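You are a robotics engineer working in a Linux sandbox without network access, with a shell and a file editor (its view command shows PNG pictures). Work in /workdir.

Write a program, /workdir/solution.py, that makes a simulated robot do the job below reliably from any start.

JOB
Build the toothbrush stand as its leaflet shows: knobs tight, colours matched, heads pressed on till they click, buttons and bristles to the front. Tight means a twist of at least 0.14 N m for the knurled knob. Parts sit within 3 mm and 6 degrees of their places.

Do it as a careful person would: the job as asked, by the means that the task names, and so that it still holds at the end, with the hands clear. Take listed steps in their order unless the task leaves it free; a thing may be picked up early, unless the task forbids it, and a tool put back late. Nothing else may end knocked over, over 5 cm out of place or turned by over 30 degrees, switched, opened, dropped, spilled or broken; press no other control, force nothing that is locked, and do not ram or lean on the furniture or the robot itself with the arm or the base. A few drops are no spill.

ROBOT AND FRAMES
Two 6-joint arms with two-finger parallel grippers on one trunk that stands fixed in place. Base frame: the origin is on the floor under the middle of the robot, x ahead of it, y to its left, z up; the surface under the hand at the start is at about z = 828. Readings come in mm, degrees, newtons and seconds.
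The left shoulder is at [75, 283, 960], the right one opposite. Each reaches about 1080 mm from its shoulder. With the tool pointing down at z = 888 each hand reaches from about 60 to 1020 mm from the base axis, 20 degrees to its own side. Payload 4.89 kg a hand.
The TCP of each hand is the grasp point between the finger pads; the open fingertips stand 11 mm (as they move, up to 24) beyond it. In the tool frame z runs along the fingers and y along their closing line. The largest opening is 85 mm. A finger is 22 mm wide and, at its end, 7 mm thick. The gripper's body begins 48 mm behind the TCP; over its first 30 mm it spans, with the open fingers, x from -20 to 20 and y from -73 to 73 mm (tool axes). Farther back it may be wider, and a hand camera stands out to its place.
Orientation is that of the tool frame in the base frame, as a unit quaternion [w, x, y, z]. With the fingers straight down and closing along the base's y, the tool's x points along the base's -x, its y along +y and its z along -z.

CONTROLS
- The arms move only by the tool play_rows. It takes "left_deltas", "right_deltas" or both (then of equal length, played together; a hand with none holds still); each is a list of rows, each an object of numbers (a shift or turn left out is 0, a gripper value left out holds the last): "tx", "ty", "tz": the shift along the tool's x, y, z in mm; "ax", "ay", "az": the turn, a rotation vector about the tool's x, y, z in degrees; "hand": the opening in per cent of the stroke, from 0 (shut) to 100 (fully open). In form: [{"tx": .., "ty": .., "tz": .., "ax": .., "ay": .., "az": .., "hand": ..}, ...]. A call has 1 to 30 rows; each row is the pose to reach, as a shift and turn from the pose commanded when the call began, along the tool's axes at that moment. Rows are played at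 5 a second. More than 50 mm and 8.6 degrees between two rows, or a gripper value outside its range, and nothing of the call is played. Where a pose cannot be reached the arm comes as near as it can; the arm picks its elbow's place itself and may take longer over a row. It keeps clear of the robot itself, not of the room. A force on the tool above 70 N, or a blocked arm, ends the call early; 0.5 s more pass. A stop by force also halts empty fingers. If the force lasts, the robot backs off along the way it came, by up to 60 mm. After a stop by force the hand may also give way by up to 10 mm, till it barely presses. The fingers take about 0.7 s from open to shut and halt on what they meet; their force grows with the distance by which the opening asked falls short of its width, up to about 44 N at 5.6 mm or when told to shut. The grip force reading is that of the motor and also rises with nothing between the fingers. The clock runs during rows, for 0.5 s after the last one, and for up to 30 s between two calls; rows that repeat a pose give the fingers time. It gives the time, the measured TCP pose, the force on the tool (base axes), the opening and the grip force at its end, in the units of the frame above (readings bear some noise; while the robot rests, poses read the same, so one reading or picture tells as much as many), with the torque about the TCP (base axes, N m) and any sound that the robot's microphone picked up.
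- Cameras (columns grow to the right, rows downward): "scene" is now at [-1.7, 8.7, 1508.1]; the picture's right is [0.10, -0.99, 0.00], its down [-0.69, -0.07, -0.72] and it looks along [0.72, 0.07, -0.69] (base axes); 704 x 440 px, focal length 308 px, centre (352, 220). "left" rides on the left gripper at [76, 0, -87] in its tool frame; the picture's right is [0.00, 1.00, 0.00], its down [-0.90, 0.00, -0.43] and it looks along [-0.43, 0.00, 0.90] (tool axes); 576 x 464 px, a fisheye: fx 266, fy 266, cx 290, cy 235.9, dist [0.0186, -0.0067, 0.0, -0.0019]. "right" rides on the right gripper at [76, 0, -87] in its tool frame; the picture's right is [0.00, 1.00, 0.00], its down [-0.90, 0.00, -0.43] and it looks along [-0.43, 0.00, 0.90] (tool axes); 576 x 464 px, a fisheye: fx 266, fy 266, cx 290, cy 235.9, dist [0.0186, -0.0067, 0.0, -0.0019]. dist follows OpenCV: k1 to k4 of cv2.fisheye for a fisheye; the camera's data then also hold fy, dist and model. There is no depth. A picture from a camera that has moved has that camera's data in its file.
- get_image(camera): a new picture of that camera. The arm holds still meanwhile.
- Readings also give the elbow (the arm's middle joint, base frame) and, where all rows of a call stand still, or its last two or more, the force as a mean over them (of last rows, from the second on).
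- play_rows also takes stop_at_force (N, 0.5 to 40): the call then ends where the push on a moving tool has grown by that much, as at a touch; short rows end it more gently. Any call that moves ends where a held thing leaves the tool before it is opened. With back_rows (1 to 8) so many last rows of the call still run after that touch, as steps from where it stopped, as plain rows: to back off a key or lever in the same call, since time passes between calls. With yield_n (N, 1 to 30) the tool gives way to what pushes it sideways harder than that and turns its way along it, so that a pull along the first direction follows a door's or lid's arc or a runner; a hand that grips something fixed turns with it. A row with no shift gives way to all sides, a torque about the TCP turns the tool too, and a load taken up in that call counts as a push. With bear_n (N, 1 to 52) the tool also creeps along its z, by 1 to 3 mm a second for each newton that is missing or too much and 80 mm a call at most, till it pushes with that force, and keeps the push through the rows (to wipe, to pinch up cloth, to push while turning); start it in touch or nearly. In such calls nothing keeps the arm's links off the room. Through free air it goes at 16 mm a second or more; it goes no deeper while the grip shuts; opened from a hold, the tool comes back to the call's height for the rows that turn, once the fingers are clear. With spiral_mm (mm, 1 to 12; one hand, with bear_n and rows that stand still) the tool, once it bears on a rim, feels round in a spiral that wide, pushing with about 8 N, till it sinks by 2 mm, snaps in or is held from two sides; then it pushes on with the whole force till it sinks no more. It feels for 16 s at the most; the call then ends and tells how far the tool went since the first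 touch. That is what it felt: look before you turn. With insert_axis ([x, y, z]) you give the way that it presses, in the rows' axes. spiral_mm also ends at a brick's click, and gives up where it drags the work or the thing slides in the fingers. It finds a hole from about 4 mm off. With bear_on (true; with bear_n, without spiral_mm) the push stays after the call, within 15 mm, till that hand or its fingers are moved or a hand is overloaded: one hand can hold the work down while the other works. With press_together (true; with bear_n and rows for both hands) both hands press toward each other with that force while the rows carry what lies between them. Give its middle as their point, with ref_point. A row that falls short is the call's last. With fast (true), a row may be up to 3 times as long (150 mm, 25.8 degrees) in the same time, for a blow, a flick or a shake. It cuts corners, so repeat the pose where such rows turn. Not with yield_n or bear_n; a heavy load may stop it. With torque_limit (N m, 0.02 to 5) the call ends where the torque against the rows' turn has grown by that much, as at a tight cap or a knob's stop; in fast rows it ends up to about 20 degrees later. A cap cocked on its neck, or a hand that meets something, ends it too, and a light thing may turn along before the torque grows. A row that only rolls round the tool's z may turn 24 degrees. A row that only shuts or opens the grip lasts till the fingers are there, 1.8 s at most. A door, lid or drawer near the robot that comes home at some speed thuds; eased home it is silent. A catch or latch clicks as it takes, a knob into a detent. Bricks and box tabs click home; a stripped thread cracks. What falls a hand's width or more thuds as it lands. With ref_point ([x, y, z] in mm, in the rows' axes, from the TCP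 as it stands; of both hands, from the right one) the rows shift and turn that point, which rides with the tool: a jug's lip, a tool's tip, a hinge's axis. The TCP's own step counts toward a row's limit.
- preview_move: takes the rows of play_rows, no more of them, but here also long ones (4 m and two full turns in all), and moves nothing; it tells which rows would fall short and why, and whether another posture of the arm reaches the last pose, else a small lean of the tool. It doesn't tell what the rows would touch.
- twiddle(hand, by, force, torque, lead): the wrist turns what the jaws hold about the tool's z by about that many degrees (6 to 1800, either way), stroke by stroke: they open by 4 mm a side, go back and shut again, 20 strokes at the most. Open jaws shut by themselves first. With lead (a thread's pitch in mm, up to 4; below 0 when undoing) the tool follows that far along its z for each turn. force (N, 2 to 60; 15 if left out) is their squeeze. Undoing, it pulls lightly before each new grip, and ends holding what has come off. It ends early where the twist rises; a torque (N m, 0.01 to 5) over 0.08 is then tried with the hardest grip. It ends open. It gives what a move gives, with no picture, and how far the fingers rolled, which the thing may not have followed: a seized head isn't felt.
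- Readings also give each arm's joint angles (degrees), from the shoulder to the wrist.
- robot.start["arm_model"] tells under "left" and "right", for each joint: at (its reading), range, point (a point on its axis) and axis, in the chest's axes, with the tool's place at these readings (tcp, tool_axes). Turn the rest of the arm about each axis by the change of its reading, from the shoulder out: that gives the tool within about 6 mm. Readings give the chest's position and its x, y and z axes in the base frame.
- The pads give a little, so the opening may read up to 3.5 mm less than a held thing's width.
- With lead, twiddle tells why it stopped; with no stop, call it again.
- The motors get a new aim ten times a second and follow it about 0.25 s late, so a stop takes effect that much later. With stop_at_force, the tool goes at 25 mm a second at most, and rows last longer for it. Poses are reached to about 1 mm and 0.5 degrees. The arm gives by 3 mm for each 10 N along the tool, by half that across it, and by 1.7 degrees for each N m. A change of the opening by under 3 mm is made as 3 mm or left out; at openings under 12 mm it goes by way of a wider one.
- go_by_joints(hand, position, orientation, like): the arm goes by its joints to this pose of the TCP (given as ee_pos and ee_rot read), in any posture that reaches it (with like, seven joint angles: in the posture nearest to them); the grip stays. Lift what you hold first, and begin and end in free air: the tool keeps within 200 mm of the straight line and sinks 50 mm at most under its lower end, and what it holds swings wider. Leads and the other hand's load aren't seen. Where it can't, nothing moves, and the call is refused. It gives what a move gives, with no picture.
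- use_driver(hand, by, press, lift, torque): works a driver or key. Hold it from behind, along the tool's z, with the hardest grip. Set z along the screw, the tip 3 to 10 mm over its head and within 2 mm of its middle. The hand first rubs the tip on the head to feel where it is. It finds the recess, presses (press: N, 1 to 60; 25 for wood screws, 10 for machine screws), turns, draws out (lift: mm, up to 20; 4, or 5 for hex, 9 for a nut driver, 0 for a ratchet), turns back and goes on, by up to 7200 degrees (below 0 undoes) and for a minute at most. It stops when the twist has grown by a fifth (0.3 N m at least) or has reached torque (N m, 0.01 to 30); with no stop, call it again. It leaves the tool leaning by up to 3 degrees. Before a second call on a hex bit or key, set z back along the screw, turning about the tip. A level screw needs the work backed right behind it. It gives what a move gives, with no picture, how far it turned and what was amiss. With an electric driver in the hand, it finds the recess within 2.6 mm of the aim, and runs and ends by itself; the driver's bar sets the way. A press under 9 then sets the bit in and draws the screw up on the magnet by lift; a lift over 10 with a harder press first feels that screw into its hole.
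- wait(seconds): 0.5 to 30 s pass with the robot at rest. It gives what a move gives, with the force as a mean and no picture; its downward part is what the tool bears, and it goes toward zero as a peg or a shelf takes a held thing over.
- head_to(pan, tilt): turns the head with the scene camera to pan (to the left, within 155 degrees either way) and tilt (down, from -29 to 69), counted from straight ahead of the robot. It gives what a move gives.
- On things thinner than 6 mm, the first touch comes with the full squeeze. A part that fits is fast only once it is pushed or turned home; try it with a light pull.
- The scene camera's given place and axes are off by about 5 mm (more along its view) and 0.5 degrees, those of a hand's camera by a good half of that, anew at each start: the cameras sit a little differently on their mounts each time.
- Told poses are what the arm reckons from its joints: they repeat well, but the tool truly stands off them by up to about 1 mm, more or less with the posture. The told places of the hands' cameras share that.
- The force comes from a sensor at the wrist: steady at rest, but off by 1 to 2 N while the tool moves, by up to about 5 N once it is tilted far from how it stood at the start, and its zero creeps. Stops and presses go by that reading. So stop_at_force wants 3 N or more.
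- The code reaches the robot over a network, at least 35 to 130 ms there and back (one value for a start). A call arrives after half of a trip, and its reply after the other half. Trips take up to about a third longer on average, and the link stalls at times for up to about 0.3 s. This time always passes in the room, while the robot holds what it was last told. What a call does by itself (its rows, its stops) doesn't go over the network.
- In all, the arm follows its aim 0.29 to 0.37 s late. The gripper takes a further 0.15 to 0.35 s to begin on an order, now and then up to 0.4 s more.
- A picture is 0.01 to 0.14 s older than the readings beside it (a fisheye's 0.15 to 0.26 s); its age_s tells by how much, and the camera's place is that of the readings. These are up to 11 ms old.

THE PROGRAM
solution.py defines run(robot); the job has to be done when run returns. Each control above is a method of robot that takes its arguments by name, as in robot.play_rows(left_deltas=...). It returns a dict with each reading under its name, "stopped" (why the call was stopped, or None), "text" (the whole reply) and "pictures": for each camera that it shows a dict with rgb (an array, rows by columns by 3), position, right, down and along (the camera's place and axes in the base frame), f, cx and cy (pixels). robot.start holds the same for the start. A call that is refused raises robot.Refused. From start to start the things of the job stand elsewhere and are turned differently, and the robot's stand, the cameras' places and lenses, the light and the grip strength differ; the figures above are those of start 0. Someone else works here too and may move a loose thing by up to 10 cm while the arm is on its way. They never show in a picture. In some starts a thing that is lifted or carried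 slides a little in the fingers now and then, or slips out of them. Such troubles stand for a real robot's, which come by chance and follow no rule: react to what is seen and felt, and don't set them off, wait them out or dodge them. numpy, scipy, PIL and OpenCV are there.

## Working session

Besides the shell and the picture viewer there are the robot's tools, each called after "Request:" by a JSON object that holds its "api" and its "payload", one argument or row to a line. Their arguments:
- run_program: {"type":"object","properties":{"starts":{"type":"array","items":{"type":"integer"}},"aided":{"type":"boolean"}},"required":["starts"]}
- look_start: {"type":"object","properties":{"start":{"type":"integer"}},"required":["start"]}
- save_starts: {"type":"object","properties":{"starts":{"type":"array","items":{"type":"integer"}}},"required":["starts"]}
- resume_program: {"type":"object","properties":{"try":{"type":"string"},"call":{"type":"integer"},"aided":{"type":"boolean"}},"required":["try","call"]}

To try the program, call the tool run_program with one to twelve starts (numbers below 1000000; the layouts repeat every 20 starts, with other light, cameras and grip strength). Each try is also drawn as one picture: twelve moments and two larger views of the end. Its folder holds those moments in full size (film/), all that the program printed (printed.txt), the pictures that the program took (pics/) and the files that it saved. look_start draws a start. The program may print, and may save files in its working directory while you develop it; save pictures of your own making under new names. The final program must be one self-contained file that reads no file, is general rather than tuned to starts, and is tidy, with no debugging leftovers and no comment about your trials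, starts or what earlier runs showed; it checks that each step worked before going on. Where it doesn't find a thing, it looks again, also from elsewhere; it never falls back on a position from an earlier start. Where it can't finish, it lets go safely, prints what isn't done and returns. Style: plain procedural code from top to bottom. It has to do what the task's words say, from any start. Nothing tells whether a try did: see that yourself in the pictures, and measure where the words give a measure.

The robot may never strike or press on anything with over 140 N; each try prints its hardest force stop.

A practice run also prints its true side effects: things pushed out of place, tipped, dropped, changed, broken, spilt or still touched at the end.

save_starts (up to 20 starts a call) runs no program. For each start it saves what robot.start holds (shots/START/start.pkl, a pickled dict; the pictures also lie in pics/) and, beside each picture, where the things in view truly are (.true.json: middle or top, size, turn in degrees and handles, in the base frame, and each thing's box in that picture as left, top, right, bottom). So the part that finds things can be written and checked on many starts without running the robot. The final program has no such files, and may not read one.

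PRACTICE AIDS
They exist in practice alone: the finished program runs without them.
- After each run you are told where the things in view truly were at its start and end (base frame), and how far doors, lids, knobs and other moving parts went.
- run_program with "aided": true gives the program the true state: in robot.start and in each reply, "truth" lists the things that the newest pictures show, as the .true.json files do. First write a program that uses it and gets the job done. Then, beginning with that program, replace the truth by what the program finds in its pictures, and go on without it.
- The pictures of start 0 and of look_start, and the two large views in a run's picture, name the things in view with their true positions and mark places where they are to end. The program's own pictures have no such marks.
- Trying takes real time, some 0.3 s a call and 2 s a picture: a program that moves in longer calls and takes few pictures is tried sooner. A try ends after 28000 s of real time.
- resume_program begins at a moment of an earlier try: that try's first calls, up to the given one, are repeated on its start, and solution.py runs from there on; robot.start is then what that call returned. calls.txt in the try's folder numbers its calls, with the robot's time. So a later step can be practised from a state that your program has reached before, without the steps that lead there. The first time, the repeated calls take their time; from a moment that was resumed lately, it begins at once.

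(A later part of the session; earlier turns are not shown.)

Request:
{"api": "run_program", "payload": {
  "starts": [420,421,422,423,424,425,426,427,428,429,430,431],
  "aided": false
}}

```text
start 420: the program ran to its end; ended at 797 s after 343 calls; force stops 0; side effects: none; picture: runs/056_start420/film.png
truly, at the start (base frame, mm): toothbrush stand base middle [659.0, 78.0, 876.0], turned -86.0 degrees; spacer tube middle [650.0, 508.0, 859.0], turned -160.0 degrees; spacer tube middle [627.0, 396.0, 859.0], turned 177.0 degrees; bamboo rack plate middle [743.0, 390.0, 850.0], turned -94.0 degrees; rinsing beaker middle [632.0, 307.0, 874.0], turned 148.0 degrees; blue brush handle middle [699.0, -291.0, 907.0], turned -88.0 degrees; pink brush handle middle [694.0, -168.0, 907.0], turned -88.0 degrees; green brush handle middle [702.0, -353.0, 907.0], turned -88.0 degrees; orange brush handle middle [696.0, -229.0, 907.0], turned -88.0 degrees; knurled knob middle [625.0, 428.0, 841.0], turned -94.0 degrees; knurled knob middle [680.0, 424.0, 841.0], turned -94.0 degrees; blue brush head middle [599.0, -234.0, 866.0], turned -88.0 degrees; pink brush head middle [605.0, -357.0, 866.0], turned -88.0 degrees; green brush head middle [597.0, -172.0, 866.0], turned -88.0 degrees; orange brush head middle [602.0, -296.0, 866.0], turned -88.0 degrees; toothbrush tray middle [648.0, -263.0, 841.0], turned -88.0 degrees
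truly, at the end (base frame, mm): toothbrush stand base middle [659.0, 78.0, 876.0], turned -86.0 degrees; spacer tube middle [651.0, 220.0, 877.0], turned -176.0 degrees; spacer tube middle [664.0, 8.0, 877.0], turned 178.0 degrees; bamboo rack plate middle [657.0, 114.0, 909.0], turned -87.0 degrees; rinsing beaker middle [667.0, -44.0, 892.0], turned -166.0 degrees; blue brush handle middle [653.0, 182.0, 925.0], turned -86.0 degrees; pink brush handle middle [656.0, 136.0, 925.0], turned -87.0 degrees; green brush handle middle [659.0, 92.0, 925.0], turned -87.0 degrees; orange brush handle middle [661.0, 46.0, 925.0], turned -87.0 degrees; knurled knob middle [664.0, 9.0, 922.0], turned -97.0 degrees; knurled knob middle [651.0, 220.0, 922.0], turned -93.0 degrees; blue brush head middle [651.0, 182.0, 1014.0], turned -87.0 degrees; pink brush head middle [654.0, 136.0, 1014.0], turned -87.0 degrees; green brush head middle [657.0, 92.0, 1014.0], turned -87.0 degrees; orange brush head middle [660.0, 46.0, 1014.0], turned -86.0 degrees; stand parts tray middle [678.0, 394.0, 837.0], turned -94.0 degrees
The stand is built.

start 421: the program ran to its end; ended at 788 s after 351 calls; force stops 0; side effects: none; picture: runs/056_start421/film.png
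truly, at the start (base frame, mm): toothbrush stand base middle [698.0, 24.0, 876.0], turned -98.0 degrees; spacer tube middle [699.0, 336.0, 859.0], turned -21.0 degrees; spacer tube middle [712.0, 416.0, 859.0], turned -11.0 degrees; bamboo rack plate middle [789.0, 356.0, 850.0], turned -87.0 degrees; rinsing beaker middle [684.0, 265.0, 874.0], turned 55.0 degrees; blue brush handle middle [755.0, -346.0, 907.0], turned -91.0 degrees; pink brush handle middle [756.0, -222.0, 907.0], turned -91.0 degrees; green brush handle middle [754.0, -408.0, 907.0], turned -91.0 degrees; orange brush handle middle [756.0, -284.0, 907.0], turned -91.0 degrees; knurled knob middle [674.0, 394.0, 841.0], turned 22.0 degrees; knurled knob middle [722.0, 382.0, 841.0], turned -87.0 degrees; blue brush head middle [659.0, -282.0, 866.0], turned -91.0 degrees; pink brush head middle [657.0, -406.0, 866.0], turned -91.0 degrees; green brush head middle [659.0, -220.0, 866.0], turned -91.0 degrees; orange brush head middle [658.0, -344.0, 866.0], turned -91.0 degrees; stand parts tray middle [724.0, 352.0, 837.0], turned -87.0 degrees
truly, at the end (base frame, mm): toothbrush stand base middle [698.0, 24.0, 876.0], turned -98.0 degrees; spacer tube middle [689.0, -46.0, 877.0], turned -35.0 degrees; spacer tube middle [719.0, 164.0, 877.0], turned 2.0 degrees; bamboo rack plate middle [704.0, 59.0, 909.0], turned -98.0 degrees; rinsing beaker middle [682.0, -98.0, 892.0], turned 85.0 degrees; blue brush handle middle [713.0, 125.0, 925.0], turned -98.0 degrees; pink brush handle middle [707.0, 81.0, 925.0], turned -98.0 degrees; green brush handle middle [700.0, 36.0, 925.0], turned -98.0 degrees; orange brush handle middle [694.0, -8.0, 925.0], turned -98.0 degrees; knurled knob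 middle [689.0, -46.0, 922.0], turned 22.0 degrees; knurled knob middle [719.0, 164.0, 922.0], turned -85.0 degrees; blue brush head middle [711.0, 126.0, 1014.0], turned -98.0 degrees; pink brush head middle [705.0, 81.0, 1015.0], turned -99.0 degrees; green brush head middle [698.0, 37.0, 1014.0], turned -98.0 degrees; orange brush head middle [692.0, -8.0, 1014.0], turned -98.0 degrees
The stand is built.

start 422: the program ran to its end; ended at 830 s after 356 calls; force stops 0; side effects: none; picture: runs/056_start422/film.png
truly, at the start (base frame, mm): toothbrush stand base middle [778.0, 24.0, 876.0], turned -88.0 degrees; spacer tube middle [696.0, 457.0, 859.0], turned -92.0 degrees; spacer tube middle [777.0, 463.0, 859.0], turned -164.0 degrees; bamboo rack plate middle [835.0, 358.0, 850.0], turned -88.0 degrees; rinsing beaker middle [713.0, 313.0, 874.0], turned -47.0 degrees; blue brush handle middle [810.0, -336.0, 907.0], turned -92.0 degrees; pink brush handle middle [814.0, -212.0, 907.0], turned -92.0 degrees; green brush handle middle [808.0, -398.0, 907.0], turned -92.0 degrees; orange brush handle middle [812.0, -274.0, 907.0], turned -92.0 degrees; knurled knob middle [714.0, 383.0, 841.0], turned -88.0 degrees; knurled knob middle [769.0, 386.0, 841.0], turned -88.0 degrees; blue brush head middle [715.0, -271.0, 866.0], turned -92.0 degrees; pink brush head middle [711.0, -395.0, 866.0], turned -92.0 degrees; green brush head middle [717.0, -209.0, 866.0], turned -92.0 degrees; orange brush head middle [713.0, -333.0, 866.0], turned -92.0 degrees; toothbrush tray middle [761.0, -304.0, 841.0], turned -92.0 degrees
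truly, at the end (base frame, mm): toothbrush stand base middle [778.0, 24.0, 876.0], turned -89.0 degrees; spacer tube middle [775.0, 166.0, 877.0], turned -47.0 degrees; spacer tube middle [779.0, -46.0, 877.0], turned 165.0 degrees; bamboo rack plate middle [777.0, 60.0, 909.0], turned -89.0 degrees; rinsing beaker middle [781.0, -98.0, 892.0], turned -80.0 degrees; blue brush handle middle [776.0, 127.0, 925.0], turned -89.0 degrees; pink brush handle middle [777.0, 83.0, 925.0], turned -88.0 degrees; green brush handle middle [778.0, 38.0, 925.0], turned -88.0 degrees; orange brush handle middle [779.0, -8.0, 925.0], turned -86.0 degrees; knurled knob middle [780.0, -46.0, 922.0], turned -118.0 degrees; knurled knob middle [774.0, 166.0, 922.0], turned -84.0 degrees; blue brush head middle [774.0, 127.0, 1014.0], turned -88.0 degrees; pink brush head middle [775.0, 83.0, 1014.0], turned -89.0 degrees; green brush head middle [776.0, 38.0, 1014.0], turned -89.0 degrees; orange brush head middle [777.0, -8.0, 1015.0], turned -88.0 degrees
The stand is built.

start 423: the program ran to its end; ended at 781 s after 338 calls; force stops 0; side effects: none; picture: runs/056_start423/film.png
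truly, at the start (base frame, mm): toothbrush stand base middle [663.0, 84.0, 876.0], turned -100.0 degrees; spacer tube middle [581.0, 507.0, 859.0], turned -170.0 degrees; spacer tube middle [527.0, 470.0, 859.0], turned 162.0 degrees; bamboo rack plate middle [682.0, 411.0, 850.0], turned -86.0 degrees; rinsing beaker middle [610.0, 336.0, 874.0], turned 62.0 degrees; blue brush handle middle [668.0, -275.0, 907.0], turned -94.0 degrees; pink brush handle middle [677.0, -152.0, 907.0], turned -94.0 degrees; green brush handle middle [664.0, -337.0, 907.0], turned -94.0 degrees; orange brush handle middle [672.0, -213.0, 907.0], turned -94.0 degrees; knurled knob middle [560.0, 432.0, 841.0], turned -86.0 degrees; knurled knob middle [615.0, 436.0, 841.0], turned -86.0 degrees; blue brush head middle [576.0, -207.0, 866.0], turned -94.0 degrees; pink brush head middle [567.0, -330.0, 866.0], turned -94.0 degrees; green brush head middle [580.0, -145.0, 866.0], turned -94.0 degrees; orange brush head middle [571.0, -268.0, 866.0], turned -94.0 degrees; stand parts tray middle [617.0, 406.0, 837.0], turned -86.0 degrees
truly, at the end (base frame, mm): toothbrush stand base middle [664.0, 83.0, 876.0], turned -100.0 degrees; spacer tube middle [687.0, 223.0, 877.0], turned -171.0 degrees; spacer tube middle [653.0, 14.0, 877.0], turned 162.0 degrees; bamboo rack plate middle [670.0, 118.0, 909.0], turned -99.0 degrees; rinsing beaker middle [643.0, -39.0, 892.0], turned 92.0 degrees; blue brush handle middle [680.0, 185.0, 925.0], turned -99.0 degrees; pink brush handle middle [674.0, 140.0, 925.0], turned -100.0 degrees; green brush handle middle [667.0, 96.0, 925.0], turned -99.0 degrees; orange brush handle middle [659.0, 51.0, 925.0], turned -99.0 degrees; knurled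 knob middle [652.0, 14.0, 922.0], turned -92.0 degrees; knurled knob middle [687.0, 223.0, 922.0], turned -88.0 degrees; blue brush head middle [678.0, 185.0, 1014.0], turned -99.0 degrees; pink brush head middle [672.0, 141.0, 1014.0], turned -99.0 degrees; green brush head middle [665.0, 96.0, 1014.0], turned -100.0 degrees; orange brush head middle [657.0, 52.0, 1014.0], turned -99.0 degrees; stand parts tray middle [617.0, 406.0, 837.0], turned -86.0 degrees
The stand is built.

start 424: the program ran to its end; ended at 863 s after 380 calls; force stops 0; side effects: none; picture: runs/056_start424/film.png
truly, at the start (base frame, mm): toothbrush stand base middle [840.0, -65.0, 876.0], turned -97.0 degrees; spacer tube middle [723.0, 373.0, 859.0], turned 148.0 degrees; spacer tube middle [784.0, 355.0, 859.0], turned -117.0 degrees; bamboo rack plate middle [873.0, 252.0, 850.0], turned -92.0 degrees; rinsing beaker middle [781.0, 157.0, 874.0], turned -8.0 degrees; blue brush handle middle [871.0, -433.0, 907.0], turned -88.0 degrees; pink brush handle middle [868.0, -309.0, 907.0], turned -88.0 degrees; green brush handle middle [873.0, -495.0, 907.0], turned -88.0 degrees; orange brush handle middle [869.0, -371.0, 907.0], turned -88.0 degrees; knurled knob middle [760.0, 266.0, 841.0], turned -27.0 degrees; knurled knob middle [806.0, 270.0, 841.0], turned 80.0 degrees; blue brush head middle [773.0, -374.0, 866.0], turned -88.0 degrees; pink brush head middle [776.0, -498.0, 866.0], turned -88.0 degrees; green brush head middle [771.0, -312.0, 866.0], turned -88.0 degrees; orange brush head middle [774.0, -436.0, 866.0], turned -88.0 degrees; stand parts tray middle [808.0, 254.0, 837.0], turned -92.0 degrees
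truly, at the end (base frame, mm): toothbrush stand base middle [839.0, -64.0, 876.0], turned -97.0 degrees; spacer tube middle [830.0, -134.0, 877.0], turned 150.0 degrees; spacer tube middle [856.0, 76.0, 877.0], turned -117.0 degrees; bamboo rack plate middle [843.0, -28.0, 909.0], turned -97.0 degrees; rinsing beaker middle [824.0, -186.0, 892.0], turned 21.0 degrees; blue brush handle middle [851.0, 38.0, 925.0], turned -96.0 degrees; pink brush handle middle [846.0, -7.0, 925.0], turned -97.0 degrees; green brush handle middle [841.0, -51.0, 925.0], turned -97.0 degrees; orange brush handle middle [835.0, -96.0, 925.0], turned -97.0 degrees; knurled knob middle [830.0, -134.0, 922.0], turned -102.0 degrees; knurled knob middle [856.0, 77.0, 922.0], turned 81.0 degrees; blue brush head middle [849.0, 39.0, 1014.0], turned -97.0 degrees; pink brush head middle [844.0, -6.0, 1014.0], turned -97.0 degrees; green brush head middle [839.0, -51.0, 1014.0], turned -97.0 degrees; orange brush head middle [833.0, -96.0, 1014.0], turned -97.0 degrees
Mishap: the knob is not where it was
The stand is built.

start 425: the program ran to its end; ended at 982 s after 407 calls; force stops 0; side effects: none; picture: runs/056_start425/film.png
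truly, at the start (base frame, mm): toothbrush stand base middle [764.0, 83.0, 876.0], turned 80.0 degrees; spacer tube middle [689.0, 491.0, 859.0], turned -87.0 degrees; spacer tube middle [758.0, 470.0, 859.0], turned 120.0 degrees; bamboo rack plate middle [813.0, 408.0, 850.0], turned -87.0 degrees; rinsing beaker middle [694.0, 362.0, 874.0], turned 88.0 degrees; blue brush handle middle [814.0, -271.0, 907.0], turned -90.0 degrees; pink brush handle middle [814.0, -147.0, 907.0], turned -90.0 degrees; green brush handle middle [814.0, -333.0, 907.0], turned -90.0 degrees; orange brush handle middle [814.0, -209.0, 907.0], turned -90.0 degrees; knurled knob middle [692.0, 431.0, 841.0], turned -87.0 degrees; knurled knob middle [739.0, 429.0, 841.0], turned -105.0 degrees; blue brush head middle [717.0, -209.0, 866.0], turned -90.0 degrees; pink brush head middle [717.0, -333.0, 866.0], turned -90.0 degrees; green brush head middle [717.0, -147.0, 866.0], turned -90.0 degrees; orange brush head middle [717.0, -271.0, 866.0], turned -90.0 degrees; toothbrush tray middle [764.0, -240.0, 841.0], turned -90.0 degrees
truly, at the end (base frame, mm): toothbrush stand base middle [765.0, 81.0, 876.0], turned 81.0 degrees; spacer tube middle [742.0, -59.0, 877.0], turned -104.0 degrees; spacer tube middle [776.0, 150.0, 877.0], turned 121.0 degrees; bamboo rack plate middle [759.0, 45.0, 909.0], turned -99.0 degrees; rinsing beaker middle [785.0, 202.0, 892.0], turned 42.0 degrees; blue brush handle middle [748.0, -21.0, 925.0], turned 81.0 degrees; pink brush handle middle [755.0, 23.0, 925.0], turned 81.0 degrees; green brush handle middle [764.0, 68.0, 925.0], turned 80.0 degrees; orange brush handle middle [770.0, 112.0, 925.0], turned 81.0 degrees; knurled knob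 middle [742.0, -59.0, 922.0], turned -102.0 degrees; knurled knob middle [777.0, 150.0, 922.0], turned -114.0 degrees; blue brush head middle [750.0, -21.0, 1014.0], turned 81.0 degrees; pink brush head middle [757.0, 23.0, 1014.0], turned 81.0 degrees; green brush head middle [765.0, 68.0, 1014.0], turned 81.0 degrees; orange brush head middle [772.0, 112.0, 1014.0], turned 81.0 degrees
Mishap: the knob is not where it was
The stand is built.

start 426: the program ran to its end; ended at 875 s after 400 calls; force stops 0; side effects: none; picture: runs/056_start426/film.png
truly, at the start (base frame, mm): toothbrush stand base middle [717.0, 39.0, 876.0], turned 61.0 degrees; spacer tube middle [644.0, 333.0, 859.0], turned 118.0 degrees; spacer tube middle [626.0, 415.0, 859.0], turned -129.0 degrees; bamboo rack plate middle [779.0, 350.0, 850.0], turned -90.0 degrees; rinsing beaker middle [646.0, 272.0, 874.0], turned -174.0 degrees; blue brush handle middle [774.0, -343.0, 907.0], turned -92.0 degrees; pink brush handle middle [778.0, -219.0, 907.0], turned -92.0 degrees; green brush handle middle [772.0, -405.0, 907.0], turned -92.0 degrees; orange brush handle middle [776.0, -281.0, 907.0], turned -92.0 degrees; knurled knob middle [659.0, 380.0, 841.0], turned -90.0 degrees; knurled knob middle [714.0, 380.0, 841.0], turned -90.0 degrees; blue brush head middle [679.0, -278.0, 866.0], turned -92.0 degrees; pink brush head middle [675.0, -402.0, 866.0], turned -92.0 degrees; green brush head middle [681.0, -216.0, 866.0], turned -92.0 degrees; orange brush head middle [677.0, -340.0, 866.0], turned -92.0 degrees; toothbrush tray middle [725.0, -310.0, 841.0], turned -92.0 degrees
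truly, at the end (base frame, mm): toothbrush stand base middle [717.0, 38.0, 876.0], turned 61.0 degrees; spacer tube middle [750.0, 99.0, 877.0], turned 59.0 degrees; spacer tube middle [648.0, -87.0, 877.0], turned -135.0 degrees; bamboo rack plate middle [699.0, 6.0, 909.0], turned -119.0 degrees; rinsing beaker middle [776.0, 145.0, 892.0], turned -177.0 degrees; blue brush handle middle [667.0, -53.0, 925.0], turned 61.0 degrees; pink brush handle middle [689.0, -14.0, 925.0], turned 62.0 degrees; green brush handle middle [710.0, 26.0, 925.0], turned 61.0 degrees; orange brush handle middle [731.0, 66.0, 925.0], turned 62.0 degrees; knurled knob middle [649.0, -86.0, 922.0], turned -109.0 degrees; knurled knob middle [750.0, 100.0, 922.0], turned -135.0 degrees; blue brush head middle [669.0, -54.0, 1014.0], turned 61.0 degrees; pink brush head middle [690.0, -15.0, 1014.0], turned 62.0 degrees; green brush head middle [711.0, 25.0, 1014.0], turned 62.0 degrees; orange brush head middle [733.0, 65.0, 1014.0], turned 62.0 degrees
Mishap: the knob is not where it was
The stand is built.

start 427: the program ran to its end; ended at 823 s after 353 calls; force stops 0; side effects: none; picture: runs/056_start427/film.png
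truly, at the start (base frame, mm): toothbrush stand base middle [654.0, 28.0, 876.0], turned -95.0 degrees; spacer tube middle [655.0, 314.0, 859.0], turned 103.0 degrees; spacer tube middle [612.0, 459.0, 859.0], turned 119.0 degrees; bamboo rack plate middle [728.0, 347.0, 850.0], turned -93.0 degrees; rinsing beaker middle [600.0, 257.0, 874.0], turned 23.0 degrees; blue brush handle middle [726.0, -324.0, 907.0], turned -89.0 degrees; pink brush handle middle [724.0, -200.0, 907.0], turned -89.0 degrees; green brush handle middle [727.0, -386.0, 907.0], turned -89.0 degrees; orange brush handle middle [725.0, -262.0, 907.0], turned -89.0 degrees; knurled knob middle [619.0, 391.0, 841.0], turned -164.0 degrees; knurled knob middle [669.0, 399.0, 841.0], turned 5.0 degrees; blue brush head middle [628.0, -263.0, 866.0], turned -89.0 degrees; pink brush head middle [630.0, -387.0, 866.0], turned -89.0 degrees; green brush head middle [627.0, -201.0, 866.0], turned -89.0 degrees; orange brush head middle [629.0, -325.0, 866.0], turned -89.0 degrees; stand parts tray middle [663.0, 350.0, 837.0], turned -93.0 degrees
truly, at the end (base frame, mm): toothbrush stand base middle [654.0, 28.0, 876.0], turned -95.0 degrees; spacer tube middle [666.0, 169.0, 877.0], turned 104.0 degrees; spacer tube middle [647.0, -43.0, 877.0], turned 162.0 degrees; bamboo rack plate middle [657.0, 63.0, 909.0], turned -95.0 degrees; rinsing beaker middle [643.0, -95.0, 892.0], turned 53.0 degrees; blue brush handle middle [663.0, 130.0, 925.0], turned -96.0 degrees; pink brush handle middle [660.0, 85.0, 925.0], turned -95.0 degrees; green brush handle middle [655.0, 40.0, 925.0], turned -95.0 degrees; orange brush handle middle [652.0, -4.0, 925.0], turned -95.0 degrees; knurled knob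 middle [648.0, -42.0, 922.0], turned -166.0 degrees; knurled knob middle [666.0, 169.0, 922.0], turned -13.0 degrees; blue brush head middle [661.0, 130.0, 1014.0], turned -95.0 degrees; pink brush head middle [658.0, 86.0, 1014.0], turned -96.0 degrees; green brush head middle [654.0, 41.0, 1014.0], turned -95.0 degrees; orange brush head middle [650.0, -4.0, 1014.0], turned -95.0 degrees; stand parts tray middle [664.0, 350.0, 837.0], turned -93.0 degrees
The stand is built.

start 428: the program ran to its end; ended at 773 s after 354 calls; force stops 0; side effects: none; picture: runs/056_start428/film.png
truly, at the start (base frame, mm): toothbrush stand base middle [658.0, -12.0, 876.0], turned -87.0 degrees; spacer tube middle [593.0, 428.0, 859.0], turned 13.0 degrees; spacer tube middle [586.0, 298.0, 859.0], turned 62.0 degrees; bamboo rack plate middle [730.0, 320.0, 850.0], turned -85.0 degrees; rinsing beaker middle [633.0, 233.0, 874.0], turned -14.0 degrees; blue brush handle middle [702.0, -382.0, 907.0], turned -96.0 degrees; pink brush handle middle [716.0, -259.0, 907.0], turned -96.0 degrees; green brush handle middle [696.0, -444.0, 907.0], turned -96.0 degrees; orange brush handle middle [709.0, -321.0, 907.0], turned -96.0 degrees; knurled knob middle [608.0, 340.0, 841.0], turned -85.0 degrees; knurled knob middle [663.0, 345.0, 841.0], turned -85.0 degrees; blue brush head middle [612.0, -310.0, 866.0], turned -96.0 degrees; pink brush head middle [599.0, -433.0, 866.0], turned -96.0 degrees; green brush head middle [619.0, -248.0, 866.0], turned -96.0 degrees; orange brush head middle [606.0, -372.0, 866.0], turned -96.0 degrees; stand parts tray middle [666.0, 315.0, 837.0], turned -85.0 degrees
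truly, at the end (base frame, mm): toothbrush stand base middle [658.0, -11.0, 876.0], turned -87.0 degrees; spacer tube middle [652.0, 130.0, 877.0], turned 59.0 degrees; spacer tube middle [661.0, -82.0, 877.0], turned 75.0 degrees; bamboo rack plate middle [656.0, 25.0, 909.0], turned -87.0 degrees; rinsing beaker middle [663.0, -134.0, 892.0], turned -13.0 degrees; blue brush handle middle [654.0, 93.0, 925.0], turned -90.0 degrees; pink brush handle middle [655.0, 47.0, 925.0], turned -85.0 degrees; green brush handle middle [657.0, 3.0, 925.0], turned -88.0 degrees; orange brush handle middle [660.0, -42.0, 925.0], turned -88.0 degrees; knurled knob middle [661.0, -81.0, 922.0], turned -100.0 degrees; knurled knob middle [652.0, 131.0, 922.0], turned -87.0 degrees; blue brush head middle [652.0, 93.0, 1014.0], turned -87.0 degrees; pink brush head middle [654.0, 47.0, 1014.0], turned -88.0 degrees; green brush head middle [655.0, 3.0, 1014.0], turned -87.0 degrees; orange brush head middle [658.0, -42.0, 1014.0], turned -87.0 degrees; toothbrush tray middle [656.0, -346.0, 841.0], turned -96.0 degrees
The stand is built.

start 429: the program ran to its end; ended at 779 s after 344 calls; force stops 0; side effects: none; picture: runs/056_start429/film.png
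truly, at the start (base frame, mm): toothbrush stand base middle [678.0, 32.0, 876.0], turned -91.0 degrees; spacer tube middle [674.0, 419.0, 859.0], turned 31.0 degrees; spacer tube middle [626.0, 422.0, 859.0], turned -143.0 degrees; bamboo rack plate middle [779.0, 350.0, 850.0], turned -90.0 degrees; rinsing beaker middle [666.0, 314.0, 874.0], turned -9.0 degrees; blue brush handle middle [743.0, -330.0, 907.0], turned -89.0 degrees; pink brush handle middle [740.0, -206.0, 907.0], turned -89.0 degrees; green brush handle middle [744.0, -392.0, 907.0], turned -89.0 degrees; orange brush handle middle [741.0, -268.0, 907.0], turned -89.0 degrees; knurled knob middle [659.0, 380.0, 841.0], turned -90.0 degrees; knurled knob middle [714.0, 380.0, 841.0], turned -90.0 degrees; blue brush head middle [644.0, -270.0, 866.0], turned -89.0 degrees; pink brush head middle [648.0, -394.0, 866.0], turned -89.0 degrees; green brush head middle [643.0, -208.0, 866.0], turned -89.0 degrees; orange brush head middle [646.0, -332.0, 866.0], turned -89.0 degrees; stand parts tray middle [714.0, 350.0, 837.0], turned -90.0 degrees
truly, at the end (base frame, mm): toothbrush stand base middle [676.0, 32.0, 876.0], turned -91.0 degrees; spacer tube middle [678.0, 174.0, 877.0], turned 39.0 degrees; spacer tube middle [675.0, -38.0, 877.0], turned -141.0 degrees; bamboo rack plate middle [677.0, 67.0, 909.0], turned -91.0 degrees; rinsing beaker middle [673.0, -91.0, 892.0], turned 22.0 degrees; blue brush handle middle [679.0, 135.0, 925.0], turned -89.0 degrees; pink brush handle middle [678.0, 90.0, 925.0], turned -91.0 degrees; green brush handle middle [677.0, 45.0, 925.0], turned -91.0 degrees; orange brush handle middle [676.0, 0.0, 925.0], turned -91.0 degrees; knurled knob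 middle [675.0, -38.0, 922.0], turned -61.0 degrees; knurled knob middle [679.0, 174.0, 922.0], turned -87.0 degrees; blue brush head middle [677.0, 135.0, 1014.0], turned -91.0 degrees; pink brush head middle [676.0, 90.0, 1014.0], turned -91.0 degrees; green brush head middle [675.0, 45.0, 1014.0], turned -91.0 degrees; orange brush head middle [674.0, 0.0, 1015.0], turned -91.0 degrees
The stand is built.

start 430: the program ran to its end; ended at 781 s after 346 calls; force stops 0; side effects: none; picture: runs/056_start430/film.png
truly, at the start (base frame, mm): toothbrush stand base middle [697.0, 88.0, 876.0], turned -90.0 degrees; spacer tube middle [623.0, 465.0, 859.0], turned -120.0 degrees; spacer tube middle [716.0, 520.0, 859.0], turned 86.0 degrees; bamboo rack plate middle [775.0, 403.0, 850.0], turned -90.0 degrees; rinsing beaker middle [679.0, 312.0, 874.0], turned 40.0 degrees; blue brush handle middle [763.0, -291.0, 907.0], turned -95.0 degrees; pink brush handle middle [773.0, -167.0, 907.0], turned -95.0 degrees; green brush handle middle [757.0, -352.0, 907.0], turned -95.0 degrees; orange brush handle middle [768.0, -229.0, 907.0], turned -95.0 degrees; knurled knob middle [655.0, 433.0, 841.0], turned -90.0 degrees; knurled knob middle [710.0, 433.0, 841.0], turned -90.0 degrees; blue brush head middle [671.0, -221.0, 866.0], turned -95.0 degrees; pink brush head middle [661.0, -344.0, 866.0], turned -95.0 degrees; green brush head middle [676.0, -159.0, 866.0], turned -95.0 degrees; orange brush head middle [666.0, -283.0, 866.0], turned -95.0 degrees; toothbrush tray middle [715.0, -256.0, 841.0], turned -95.0 degrees
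truly, at the end (base frame, mm): toothbrush stand base middle [697.0, 88.0, 876.0], turned -90.0 degrees; spacer tube middle [697.0, 230.0, 877.0], turned -121.0 degrees; spacer tube middle [696.0, 18.0, 877.0], turned 27.0 degrees; bamboo rack plate middle [696.0, 124.0, 909.0], turned -90.0 degrees; rinsing beaker middle [696.0, -35.0, 892.0], turned 70.0 degrees; blue brush handle middle [696.0, 191.0, 925.0], turned -91.0 degrees; pink brush handle middle [697.0, 146.0, 925.0], turned -90.0 degrees; green brush handle middle [696.0, 101.0, 925.0], turned -90.0 degrees; orange brush handle middle [696.0, 56.0, 925.0], turned -90.0 degrees; knurled knob middle [696.0, 18.0, 922.0], turned -93.0 degrees; knurled knob middle [697.0, 230.0, 922.0], turned -91.0 degrees; blue brush head middle [695.0, 191.0, 1014.0], turned -91.0 degrees; pink brush head middle [695.0, 146.0, 1014.0], turned -90.0 degrees; green brush head middle [695.0, 101.0, 1014.0], turned -90.0 degrees; orange brush head middle [695.0, 56.0, 1014.0], turned -90.0 degrees
The stand is built.

start 431: the program ran to its end; ended at 759 s after 340 calls; force stops 0; side effects: none; picture: runs/056_start431/film.png
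truly, at the start (base frame, mm): toothbrush stand base middle [775.0, -31.0, 876.0], turned -92.0 degrees; spacer tube middle [680.0, 395.0, 859.0], turned -86.0 degrees; spacer tube middle [730.0, 406.0, 859.0], turned 13.0 degrees; bamboo rack plate middle [826.0, 289.0, 850.0], turned -94.0 degrees; rinsing beaker middle [726.0, 232.0, 874.0], turned -94.0 degrees; blue brush handle middle [811.0, -399.0, 907.0], turned -90.0 degrees; pink brush handle middle [812.0, -275.0, 907.0], turned -90.0 degrees; green brush handle middle [811.0, -461.0, 907.0], turned -90.0 degrees; orange brush handle middle [811.0, -337.0, 907.0], turned -90.0 degrees; knurled knob middle [709.0, 328.0, 841.0], turned -94.0 degrees; knurled knob middle [764.0, 324.0, 841.0], turned -94.0 degrees; blue brush head middle [714.0, -336.0, 866.0], turned -90.0 degrees; pink brush head middle [714.0, -460.0, 866.0], turned -90.0 degrees; green brush head middle [715.0, -274.0, 866.0], turned -90.0 degrees; orange brush head middle [714.0, -398.0, 866.0], turned -90.0 degrees; stand parts tray middle [761.0, 294.0, 837.0], turned -94.0 degrees
truly, at the end (base frame, mm): toothbrush stand base middle [774.0, -30.0, 876.0], turned -92.0 degrees; spacer tube middle [771.0, -100.0, 877.0], turned -89.0 degrees; spacer tube middle [779.0, 112.0, 877.0], turned -5.0 degrees; bamboo rack plate middle [775.0, 6.0, 909.0], turned -92.0 degrees; rinsing beaker middle [769.0, -153.0, 892.0], turned -65.0 degrees; blue brush handle middle [777.0, 73.0, 925.0], turned -93.0 degrees; pink brush handle middle [777.0, 28.0, 925.0], turned -92.0 degrees; green brush handle middle [774.0, -16.0, 925.0], turned -92.0 degrees; orange brush handle middle [772.0, -62.0, 925.0], turned -93.0 degrees; knurled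 knob middle [772.0, -100.0, 922.0], turned -97.0 degrees; knurled knob middle [779.0, 112.0, 922.0], turned -96.0 degrees; blue brush head middle [775.0, 73.0, 1014.0], turned -92.0 degrees; pink brush head middle [775.0, 28.0, 1014.0], turned -92.0 degrees; green brush head middle [773.0, -16.0, 1014.0], turned -92.0 degrees; orange brush head middle [771.0, -62.0, 1014.0], turned -92.0 degrees
The stand is built.
```

Request:
{"api": "run_program", "payload": {
  "starts": [432,433,434,435,436,437,438,439],
  "aided": false
}}

```text
start 432: the program ran to its end; ended at 786 s after 354 calls; force stops 0; side effects: none; picture: runs/057_start432/film.png
truly, at the start (base frame, mm): toothbrush stand base middle [643.0, 29.0, 876.0], turned -84.0 degrees; spacer tube middle [599.0, 323.0, 859.0], turned 39.0 degrees; spacer tube middle [625.0, 284.0, 859.0], turned 123.0 degrees; bamboo rack plate middle [685.0, 343.0, 850.0], turned -94.0 degrees; rinsing beaker middle [555.0, 261.0, 874.0], turned 151.0 degrees; blue brush handle middle [671.0, -329.0, 907.0], turned -90.0 degrees; pink brush handle middle [671.0, -205.0, 907.0], turned -90.0 degrees; green brush handle middle [670.0, -391.0, 907.0], turned -90.0 degrees; orange brush handle middle [671.0, -267.0, 907.0], turned -90.0 degrees; knurled knob middle [568.0, 382.0, 841.0], turned -94.0 degrees; knurled knob middle [623.0, 378.0, 841.0], turned -94.0 degrees; blue brush head middle [574.0, -267.0, 866.0], turned -90.0 degrees; pink brush head middle [573.0, -391.0, 866.0], turned -90.0 degrees; green brush head middle [574.0, -205.0, 866.0], turned -90.0 degrees; orange brush head middle [574.0, -329.0, 866.0], turned -90.0 degrees; toothbrush tray middle [621.0, -298.0, 841.0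], turned -90.0 degrees
truly, at the end (base frame, mm): toothbrush stand base middle [642.0, 30.0, 876.0], turned -84.0 degrees; spacer tube middle [648.0, -40.0, 877.0], turned 38.0 degrees; spacer tube middle [628.0, 171.0, 877.0], turned 121.0 degrees; bamboo rack plate middle [638.0, 66.0, 909.0], turned -85.0 degrees; rinsing beaker middle [654.0, -92.0, 892.0], turned -163.0 degrees; blue brush handle middle [632.0, 133.0, 925.0], turned -84.0 degrees; pink brush handle middle [636.0, 89.0, 925.0], turned -85.0 degrees; green brush handle middle [640.0, 44.0, 925.0], turned -84.0 degrees; orange brush handle middle [644.0, -1.0, 925.0], turned -85.0 degrees; knurled knob middle [648.0, -40.0, 922.0], turned -95.0 degrees; knurled knob middle [628.0, 171.0, 922.0], turned -95.0 degrees; blue brush head middle [630.0, 133.0, 1014.0], turned -85.0 degrees; pink brush head middle [634.0, 89.0, 1014.0], turned -85.0 degrees; green brush head middle [639.0, 44.0, 1014.0], turned -85.0 degrees; orange brush head middle [643.0, -1.0, 1014.0], turned -85.0 degrees; stand parts tray middle [620.0, 348.0, 837.0], turned -94.0 degrees
The stand is built.

start 433: the program ran to its end; ended at 1076 s after 525 calls; force stops 0; side effects: none; picture: runs/057_start433/film.png
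truly, at the start (base frame, mm): toothbrush stand base middle [738.0, 121.0, 876.0], turned -86.0 degrees; spacer tube middle [647.0, 439.0, 859.0], turned 85.0 degrees; spacer tube middle [632.0, 546.0, 860.0], turned 157.0 degrees; bamboo rack plate middle [795.0, 460.0, 850.0], turned -90.0 degrees; rinsing beaker middle [690.0, 365.0, 874.0], turned -132.0 degrees; blue brush handle middle [748.0, -241.0, 907.0], turned -94.0 degrees; pink brush handle middle [756.0, -117.0, 907.0], turned -94.0 degrees; green brush handle middle [745.0, -303.0, 907.0], turned -94.0 degrees; orange brush handle middle [752.0, -179.0, 907.0], turned -94.0 degrees; knurled knob middle [675.0, 490.0, 841.0], turned -90.0 degrees; knurled knob middle [730.0, 490.0, 841.0], turned -90.0 degrees; blue brush head middle [656.0, -173.0, 866.0], turned -94.0 degrees; pink brush head middle [648.0, -297.0, 866.0], turned -94.0 degrees; green brush head middle [659.0, -111.0, 866.0], turned -94.0 degrees; orange brush head middle [652.0, -235.0, 866.0], turned -94.0 degrees; toothbrush tray middle [700.0, -207.0, 841.0], turned -94.0 degrees
truly, at the end (base frame, mm): toothbrush stand base middle [739.0, 121.0, 876.0], turned -86.0 degrees; spacer tube middle [728.0, 263.0, 877.0], turned 75.0 degrees; spacer tube middle [744.0, 51.0, 877.0], turned 162.0 degrees; bamboo rack plate middle [737.0, 157.0, 909.0], turned -86.0 degrees; rinsing beaker middle [747.0, -1.0, 892.0], turned -85.0 degrees; blue brush handle middle [731.0, 224.0, 925.0], turned -86.0 degrees; pink brush handle middle [735.0, 179.0, 925.0], turned -86.0 degrees; green brush handle middle [738.0, 134.0, 925.0], turned -86.0 degrees; orange brush handle middle [740.0, 89.0, 925.0], turned -85.0 degrees; knurled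 knob middle [744.0, 52.0, 922.0], turned -89.0 degrees; knurled knob middle [728.0, 263.0, 922.0], turned -89.0 degrees; blue brush head middle [729.0, 224.0, 1014.0], turned -86.0 degrees; pink brush head middle [733.0, 179.0, 1014.0], turned -86.0 degrees; green brush head middle [736.0, 134.0, 1014.0], turned -86.0 degrees; orange brush head middle [739.0, 89.0, 1014.0], turned -86.0 degrees
Mishap: the plate is not where it was
The stand is built.

start 434: the program ran to its end; ended at 755 s after 354 calls; force stops 0; side effects: none; picture: runs/057_start434/film.png
truly, at the start (base frame, mm): toothbrush stand base middle [667.0, 31.0, 876.0], turned -101.0 degrees; spacer tube middle [588.0, 278.0, 859.0], turned -157.0 degrees; spacer tube middle [621.0, 439.0, 859.0], turned -12.0 degrees; bamboo rack plate middle [743.0, 356.0, 850.0], turned -92.0 degrees; rinsing beaker middle [646.0, 294.0, 874.0], turned -92.0 degrees; blue brush handle middle [714.0, -321.0, 907.0], turned -90.0 degrees; pink brush handle middle [714.0, -197.0, 907.0], turned -90.0 degrees; green brush handle middle [714.0, -383.0, 907.0], turned -90.0 degrees; orange brush handle middle [714.0, -259.0, 907.0], turned -90.0 degrees; knurled knob middle [606.0, 390.0, 841.0], turned -96.0 degrees; knurled knob middle [679.0, 388.0, 841.0], turned -92.0 degrees; blue brush head middle [617.0, -259.0, 866.0], turned -90.0 degrees; pink brush head middle [617.0, -383.0, 866.0], turned -90.0 degrees; green brush head middle [617.0, -197.0, 866.0], turned -90.0 degrees; orange brush head middle [617.0, -321.0, 866.0], turned -90.0 degrees; stand parts tray middle [678.0, 358.0, 837.0], turned -92.0 degrees
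truly, at the end (base frame, mm): toothbrush stand base middle [667.0, 31.0, 876.0], turned -101.0 degrees; spacer tube middle [654.0, -37.0, 877.0], turned -167.0 degrees; spacer tube middle [693.0, 171.0, 877.0], turned 1.0 degrees; bamboo rack plate middle [673.0, 67.0, 909.0], turned -101.0 degrees; rinsing beaker middle [643.0, -89.0, 892.0], turned -62.0 degrees; blue brush handle middle [686.0, 133.0, 925.0], turned -101.0 degrees; pink brush handle middle [678.0, 89.0, 925.0], turned -100.0 degrees; green brush handle middle [669.0, 45.0, 925.0], turned -101.0 degrees; orange brush handle middle [661.0, 1.0, 925.0], turned -101.0 degrees; knurled knob middle [654.0, -37.0, 922.0], turned -96.0 degrees; knurled knob middle [693.0, 171.0, 922.0], turned -91.0 degrees; blue brush head middle [684.0, 134.0, 1014.0], turned -101.0 degrees; pink brush head middle [676.0, 89.0, 1014.0], turned -101.0 degrees; green brush head middle [667.0, 46.0, 1014.0], turned -101.0 degrees; orange brush head middle [659.0, 1.0, 1014.0], turned -101.0 degrees; stand parts tray middle [678.0, 358.0, 837.0], turned -92.0 degrees
The stand is built.

start 435: the program ran to its end; ended at 763 s after 346 calls; force stops 0; side effects: none; picture: runs/057_start435/film.png
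truly, at the start (base frame, mm): toothbrush stand base middle [679.0, 28.0, 876.0], turned -87.0 degrees; spacer tube middle [569.0, 345.0, 859.0], turned 95.0 degrees; spacer tube middle [586.0, 459.0, 859.0], turned 166.0 degrees; bamboo rack plate middle [717.0, 344.0, 850.0], turned -94.0 degrees; rinsing beaker middle [646.0, 277.0, 874.0], turned -94.0 degrees; blue brush handle middle [714.0, -321.0, 907.0], turned -90.0 degrees; pink brush handle middle [714.0, -197.0, 907.0], turned -90.0 degrees; green brush handle middle [714.0, -383.0, 907.0], turned -90.0 degrees; orange brush handle middle [714.0, -259.0, 907.0], turned -90.0 degrees; knurled knob middle [599.0, 383.0, 841.0], turned -94.0 degrees; knurled knob middle [654.0, 379.0, 841.0], turned -94.0 degrees; blue brush head middle [617.0, -259.0, 866.0], turned -90.0 degrees; pink brush head middle [617.0, -383.0, 866.0], turned -90.0 degrees; green brush head middle [617.0, -197.0, 866.0], turned -90.0 degrees; orange brush head middle [617.0, -321.0, 866.0], turned -90.0 degrees; toothbrush tray middle [664.0, -290.0, 841.0], turned -90.0 degrees
truly, at the end (base frame, mm): toothbrush stand base middle [679.0, 28.0, 876.0], turned -87.0 degrees; spacer tube middle [682.0, -42.0, 877.0], turned 91.0 degrees; spacer tube middle [671.0, 170.0, 877.0], turned 166.0 degrees; bamboo rack plate middle [677.0, 63.0, 909.0], turned -87.0 degrees; rinsing beaker middle [686.0, -95.0, 892.0], turned -49.0 degrees; blue brush handle middle [673.0, 131.0, 925.0], turned -87.0 degrees; pink brush handle middle [676.0, 87.0, 925.0], turned -88.0 degrees; green brush handle middle [678.0, 40.0, 925.0], turned -87.0 degrees; orange brush handle middle [681.0, -4.0, 925.0], turned -87.0 degrees; knurled knob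 middle [683.0, -42.0, 922.0], turned -95.0 degrees; knurled knob middle [671.0, 170.0, 922.0], turned -91.0 degrees; blue brush head middle [671.0, 131.0, 1014.0], turned -87.0 degrees; pink brush head middle [674.0, 87.0, 1014.0], turned -86.0 degrees; green brush head middle [676.0, 40.0, 1014.0], turned -87.0 degrees; orange brush head middle [679.0, -5.0, 1014.0], turned -87.0 degrees; stand parts tray middle [652.0, 349.0, 837.0], turned -94.0 degrees
The stand is built.

start 436: the program ran to its end; ended at 795 s after 340 calls; force stops 0; side effects: none; picture: runs/057_start436/film.png
truly, at the start (base frame, mm): toothbrush stand base middle [741.0, 22.0, 876.0], turned -87.0 degrees; spacer tube middle [691.0, 348.0, 859.0], turned -90.0 degrees; spacer tube middle [658.0, 464.0, 859.0], turned 14.0 degrees; bamboo rack plate middle [744.0, 352.0, 850.0], turned -92.0 degrees; rinsing beaker middle [647.0, 291.0, 874.0], turned -92.0 degrees; blue brush handle middle [714.0, -321.0, 907.0], turned -90.0 degrees; pink brush handle middle [714.0, -197.0, 907.0], turned -90.0 degrees; green brush handle middle [714.0, -383.0, 907.0], turned -90.0 degrees; orange brush handle middle [714.0, -259.0, 907.0], turned -90.0 degrees; knurled knob middle [625.0, 386.0, 841.0], turned -92.0 degrees; knurled knob middle [680.0, 384.0, 841.0], turned -92.0 degrees; blue brush head middle [617.0, -259.0, 866.0], turned -90.0 degrees; pink brush head middle [617.0, -383.0, 866.0], turned -90.0 degrees; green brush head middle [617.0, -197.0, 866.0], turned -90.0 degrees; orange brush head middle [617.0, -321.0, 866.0], turned -90.0 degrees; stand parts tray middle [679.0, 354.0, 837.0], turned -92.0 degrees
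truly, at the end (base frame, mm): toothbrush stand base middle [741.0, 22.0, 876.0], turned -87.0 degrees; spacer tube middle [745.0, -47.0, 877.0], turned -87.0 degrees; spacer tube middle [733.0, 164.0, 877.0], turned 14.0 degrees; bamboo rack plate middle [738.0, 58.0, 909.0], turned -87.0 degrees; rinsing beaker middle [748.0, -100.0, 892.0], turned -48.0 degrees; blue brush handle middle [735.0, 125.0, 925.0], turned -87.0 degrees; pink brush handle middle [737.0, 80.0, 925.0], turned -87.0 degrees; green brush handle middle [740.0, 36.0, 925.0], turned -87.0 degrees; orange brush handle middle [743.0, -9.0, 925.0], turned -87.0 degrees; knurled knob middle [745.0, -48.0, 922.0], turned -95.0 degrees; knurled knob middle [733.0, 164.0, 922.0], turned -91.0 degrees; blue brush head middle [733.0, 125.0, 1014.0], turned -87.0 degrees; pink brush head middle [735.0, 80.0, 1014.0], turned -87.0 degrees; green brush head middle [738.0, 36.0, 1014.0], turned -87.0 degrees; orange brush head middle [741.0, -9.0, 1014.0], turned -87.0 degrees; stand parts tray middle [679.0, 354.0, 837.0], turned -92.0 degrees
The stand is built.

start 437: the program ran to its end; ended at 804 s after 341 calls; force stops 0; side effects: none; picture: runs/057_start437/film.png
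truly, at the start (base frame, mm): toothbrush stand base middle [656.0, 17.0, 876.0], turned 128.0 degrees; spacer tube middle [626.0, 454.0, 859.0], turned -99.0 degrees; spacer tube middle [669.0, 351.0, 859.0], turned 86.0 degrees; bamboo rack plate middle [731.0, 346.0, 850.0], turned -99.0 degrees; rinsing beaker middle [594.0, 311.0, 874.0], turned -132.0 degrees; blue brush handle middle [721.0, -332.0, 907.0], turned -84.0 degrees; pink brush handle middle [709.0, -209.0, 907.0], turned -84.0 degrees; green brush handle middle [727.0, -394.0, 907.0], turned -84.0 degrees; orange brush handle middle [715.0, -271.0, 907.0], turned -84.0 degrees; knurled knob middle [600.0, 412.0, 841.0], turned -157.0 degrees; knurled knob middle [674.0, 404.0, 841.0], turned 110.0 degrees; blue brush head middle [618.0, -280.0, 866.0], turned -84.0 degrees; pink brush head middle [631.0, -404.0, 866.0], turned -84.0 degrees; green brush head middle [612.0, -219.0, 866.0], turned -84.0 degrees; orange brush head middle [624.0, -342.0, 866.0], turned -84.0 degrees; toothbrush tray middle [668.0, -306.0, 841.0], turned -84.0 degrees
truly, at the end (base frame, mm): toothbrush stand base middle [655.0, 18.0, 876.0], turned 128.0 degrees; spacer tube middle [742.0, -95.0, 877.0], turned -98.0 degrees; spacer tube middle [613.0, 73.0, 877.0], turned 90.0 degrees; bamboo rack plate middle [678.0, -11.0, 909.0], turned -52.0 degrees; rinsing beaker middle [580.0, 115.0, 892.0], turned -132.0 degrees; blue brush handle middle [718.0, -64.0, 925.0], turned 126.0 degrees; pink brush handle middle [691.0, -28.0, 925.0], turned 125.0 degrees; green brush handle middle [663.0, 8.0, 925.0], turned 124.0 degrees; orange brush handle middle [636.0, 43.0, 925.0], turned 128.0 degrees; knurled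 knob middle [742.0, -95.0, 922.0], turned -157.0 degrees; knurled knob middle [613.0, 73.0, 922.0], turned 93.0 degrees; blue brush head middle [720.0, -63.0, 1015.0], turned 128.0 degrees; pink brush head middle [692.0, -27.0, 1014.0], turned 128.0 degrees; green brush head middle [665.0, 9.0, 1014.0], turned 128.0 degrees; orange brush head middle [637.0, 44.0, 1014.0], turned 128.0 degrees; stand parts tray middle [666.0, 356.0, 837.0], turned -99.0 degrees
The stand is built.

start 438: the program ran to its end; ended at 907 s after 384 calls; force stops 0; side effects: none; picture: runs/057_start438/film.png
truly, at the start (base frame, mm): toothbrush stand base middle [729.0, -23.0, 876.0], turned 101.0 degrees; spacer tube middle [638.0, 404.0, 859.0], turned -44.0 degrees; spacer tube middle [681.0, 366.0, 859.0], turned 43.0 degrees; bamboo rack plate middle [730.0, 296.0, 850.0], turned -95.0 degrees; rinsing beaker middle [617.0, 246.0, 874.0], turned -50.0 degrees; blue brush handle middle [710.0, -375.0, 907.0], turned -93.0 degrees; pink brush handle middle [717.0, -252.0, 907.0], turned -93.0 degrees; green brush handle middle [706.0, -437.0, 907.0], turned -93.0 degrees; orange brush handle middle [713.0, -314.0, 907.0], turned -93.0 degrees; knurled knob middle [613.0, 336.0, 841.0], turned -95.0 degrees; knurled knob middle [668.0, 332.0, 841.0], turned -95.0 degrees; blue brush head middle [617.0, -308.0, 866.0], turned -93.0 degrees; pink brush head middle [609.0, -432.0, 866.0], turned -93.0 degrees; green brush head middle [620.0, -246.0, 866.0], turned -93.0 degrees; orange brush head middle [613.0, -370.0, 866.0], turned -93.0 degrees; toothbrush tray middle [662.0, -342.0, 841.0], turned -93.0 degrees
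truly, at the end (base frame, mm): toothbrush stand base middle [728.0, -23.0, 876.0], turned 101.0 degrees; spacer tube middle [754.0, -163.0, 877.0], turned -87.0 degrees; spacer tube middle [715.0, 46.0, 877.0], turned 44.0 degrees; bamboo rack plate middle [735.0, -58.0, 909.0], turned -79.0 degrees; rinsing beaker middle [705.0, 98.0, 892.0], turned -81.0 degrees; blue brush handle middle [747.0, -124.0, 925.0], turned 100.0 degrees; pink brush handle middle [739.0, -80.0, 925.0], turned 101.0 degrees; green brush handle middle [730.0, -36.0, 925.0], turned 100.0 degrees; orange brush handle middle [721.0, 8.0, 925.0], turned 101.0 degrees; knurled knob middle [754.0, -163.0, 922.0], turned -110.0 degrees; knurled knob middle [715.0, 46.0, 922.0], turned -95.0 degrees; blue brush head middle [749.0, -124.0, 1014.0], turned 101.0 degrees; pink brush head middle [741.0, -79.0, 1014.0], turned 101.0 degrees; green brush head middle [732.0, -35.0, 1014.0], turned 100.0 degrees; orange brush head middle [723.0, 9.0, 1014.0], turned 101.0 degrees; toothbrush tray middle [661.0, -341.0, 841.0], turned -93.0 degrees
The stand is built.

start 439: the program ran to its end; ended at 876 s after 396 calls; force stops 0; side effects: none; picture: runs/057_start439/film.png
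truly, at the start (base frame, mm): toothbrush stand base middle [756.0, 86.0, 876.0], turned -89.0 degrees; spacer tube middle [653.0, 287.0, 859.0], turned -26.0 degrees; spacer tube middle [646.0, 400.0, 859.0], turned 180.0 degrees; bamboo rack plate middle [784.0, 415.0, 850.0], turned -86.0 degrees; rinsing beaker middle [714.0, 376.0, 874.0], turned 91.0 degrees; blue brush handle middle [761.0, -280.0, 907.0], turned -93.0 degrees; pink brush handle middle [768.0, -156.0, 907.0], turned -93.0 degrees; green brush handle middle [758.0, -342.0, 907.0], turned -93.0 degrees; orange brush handle middle [764.0, -218.0, 907.0], turned -93.0 degrees; knurled knob middle [662.0, 436.0, 841.0], turned -86.0 degrees; knurled knob middle [717.0, 440.0, 841.0], turned -86.0 degrees; blue brush head middle [668.0, -213.0, 866.0], turned -93.0 degrees; pink brush head middle [661.0, -337.0, 866.0], turned -93.0 degrees; green brush head middle [671.0, -151.0, 866.0], turned -93.0 degrees; orange brush head middle [664.0, -275.0, 866.0], turned -93.0 degrees; stand parts tray middle [719.0, 410.0, 837.0], turned -86.0 degrees
truly, at the end (base frame, mm): toothbrush stand base middle [757.0, 86.0, 876.0], turned -89.0 degrees; spacer tube middle [754.0, 228.0, 877.0], turned -26.0 degrees; spacer tube middle [759.0, 15.0, 877.0], turned 180.0 degrees; bamboo rack plate middle [757.0, 121.0, 909.0], turned -89.0 degrees; rinsing beaker middle [759.0, -37.0, 892.0], turned 122.0 degrees; blue brush handle middle [754.0, 189.0, 925.0], turned -89.0 degrees; pink brush handle middle [756.0, 144.0, 925.0], turned -89.0 degrees; green brush handle middle [757.0, 99.0, 925.0], turned -89.0 degrees; orange brush handle middle [758.0, 54.0, 925.0], turned -89.0 degrees; knurled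 knob middle [758.0, 16.0, 922.0], turned -89.0 degrees; knurled knob middle [754.0, 228.0, 922.0], turned -132.0 degrees; blue brush head middle [752.0, 188.0, 1014.0], turned -89.0 degrees; pink brush head middle [754.0, 144.0, 1014.0], turned -89.0 degrees; green brush head middle [755.0, 99.0, 1014.0], turned -89.0 degrees; orange brush head middle [756.0, 53.0, 1014.0], turned -89.0 degrees
Mishap: the plate is not where it was
Mishap: the knob is not where it was
The stand is built.
```

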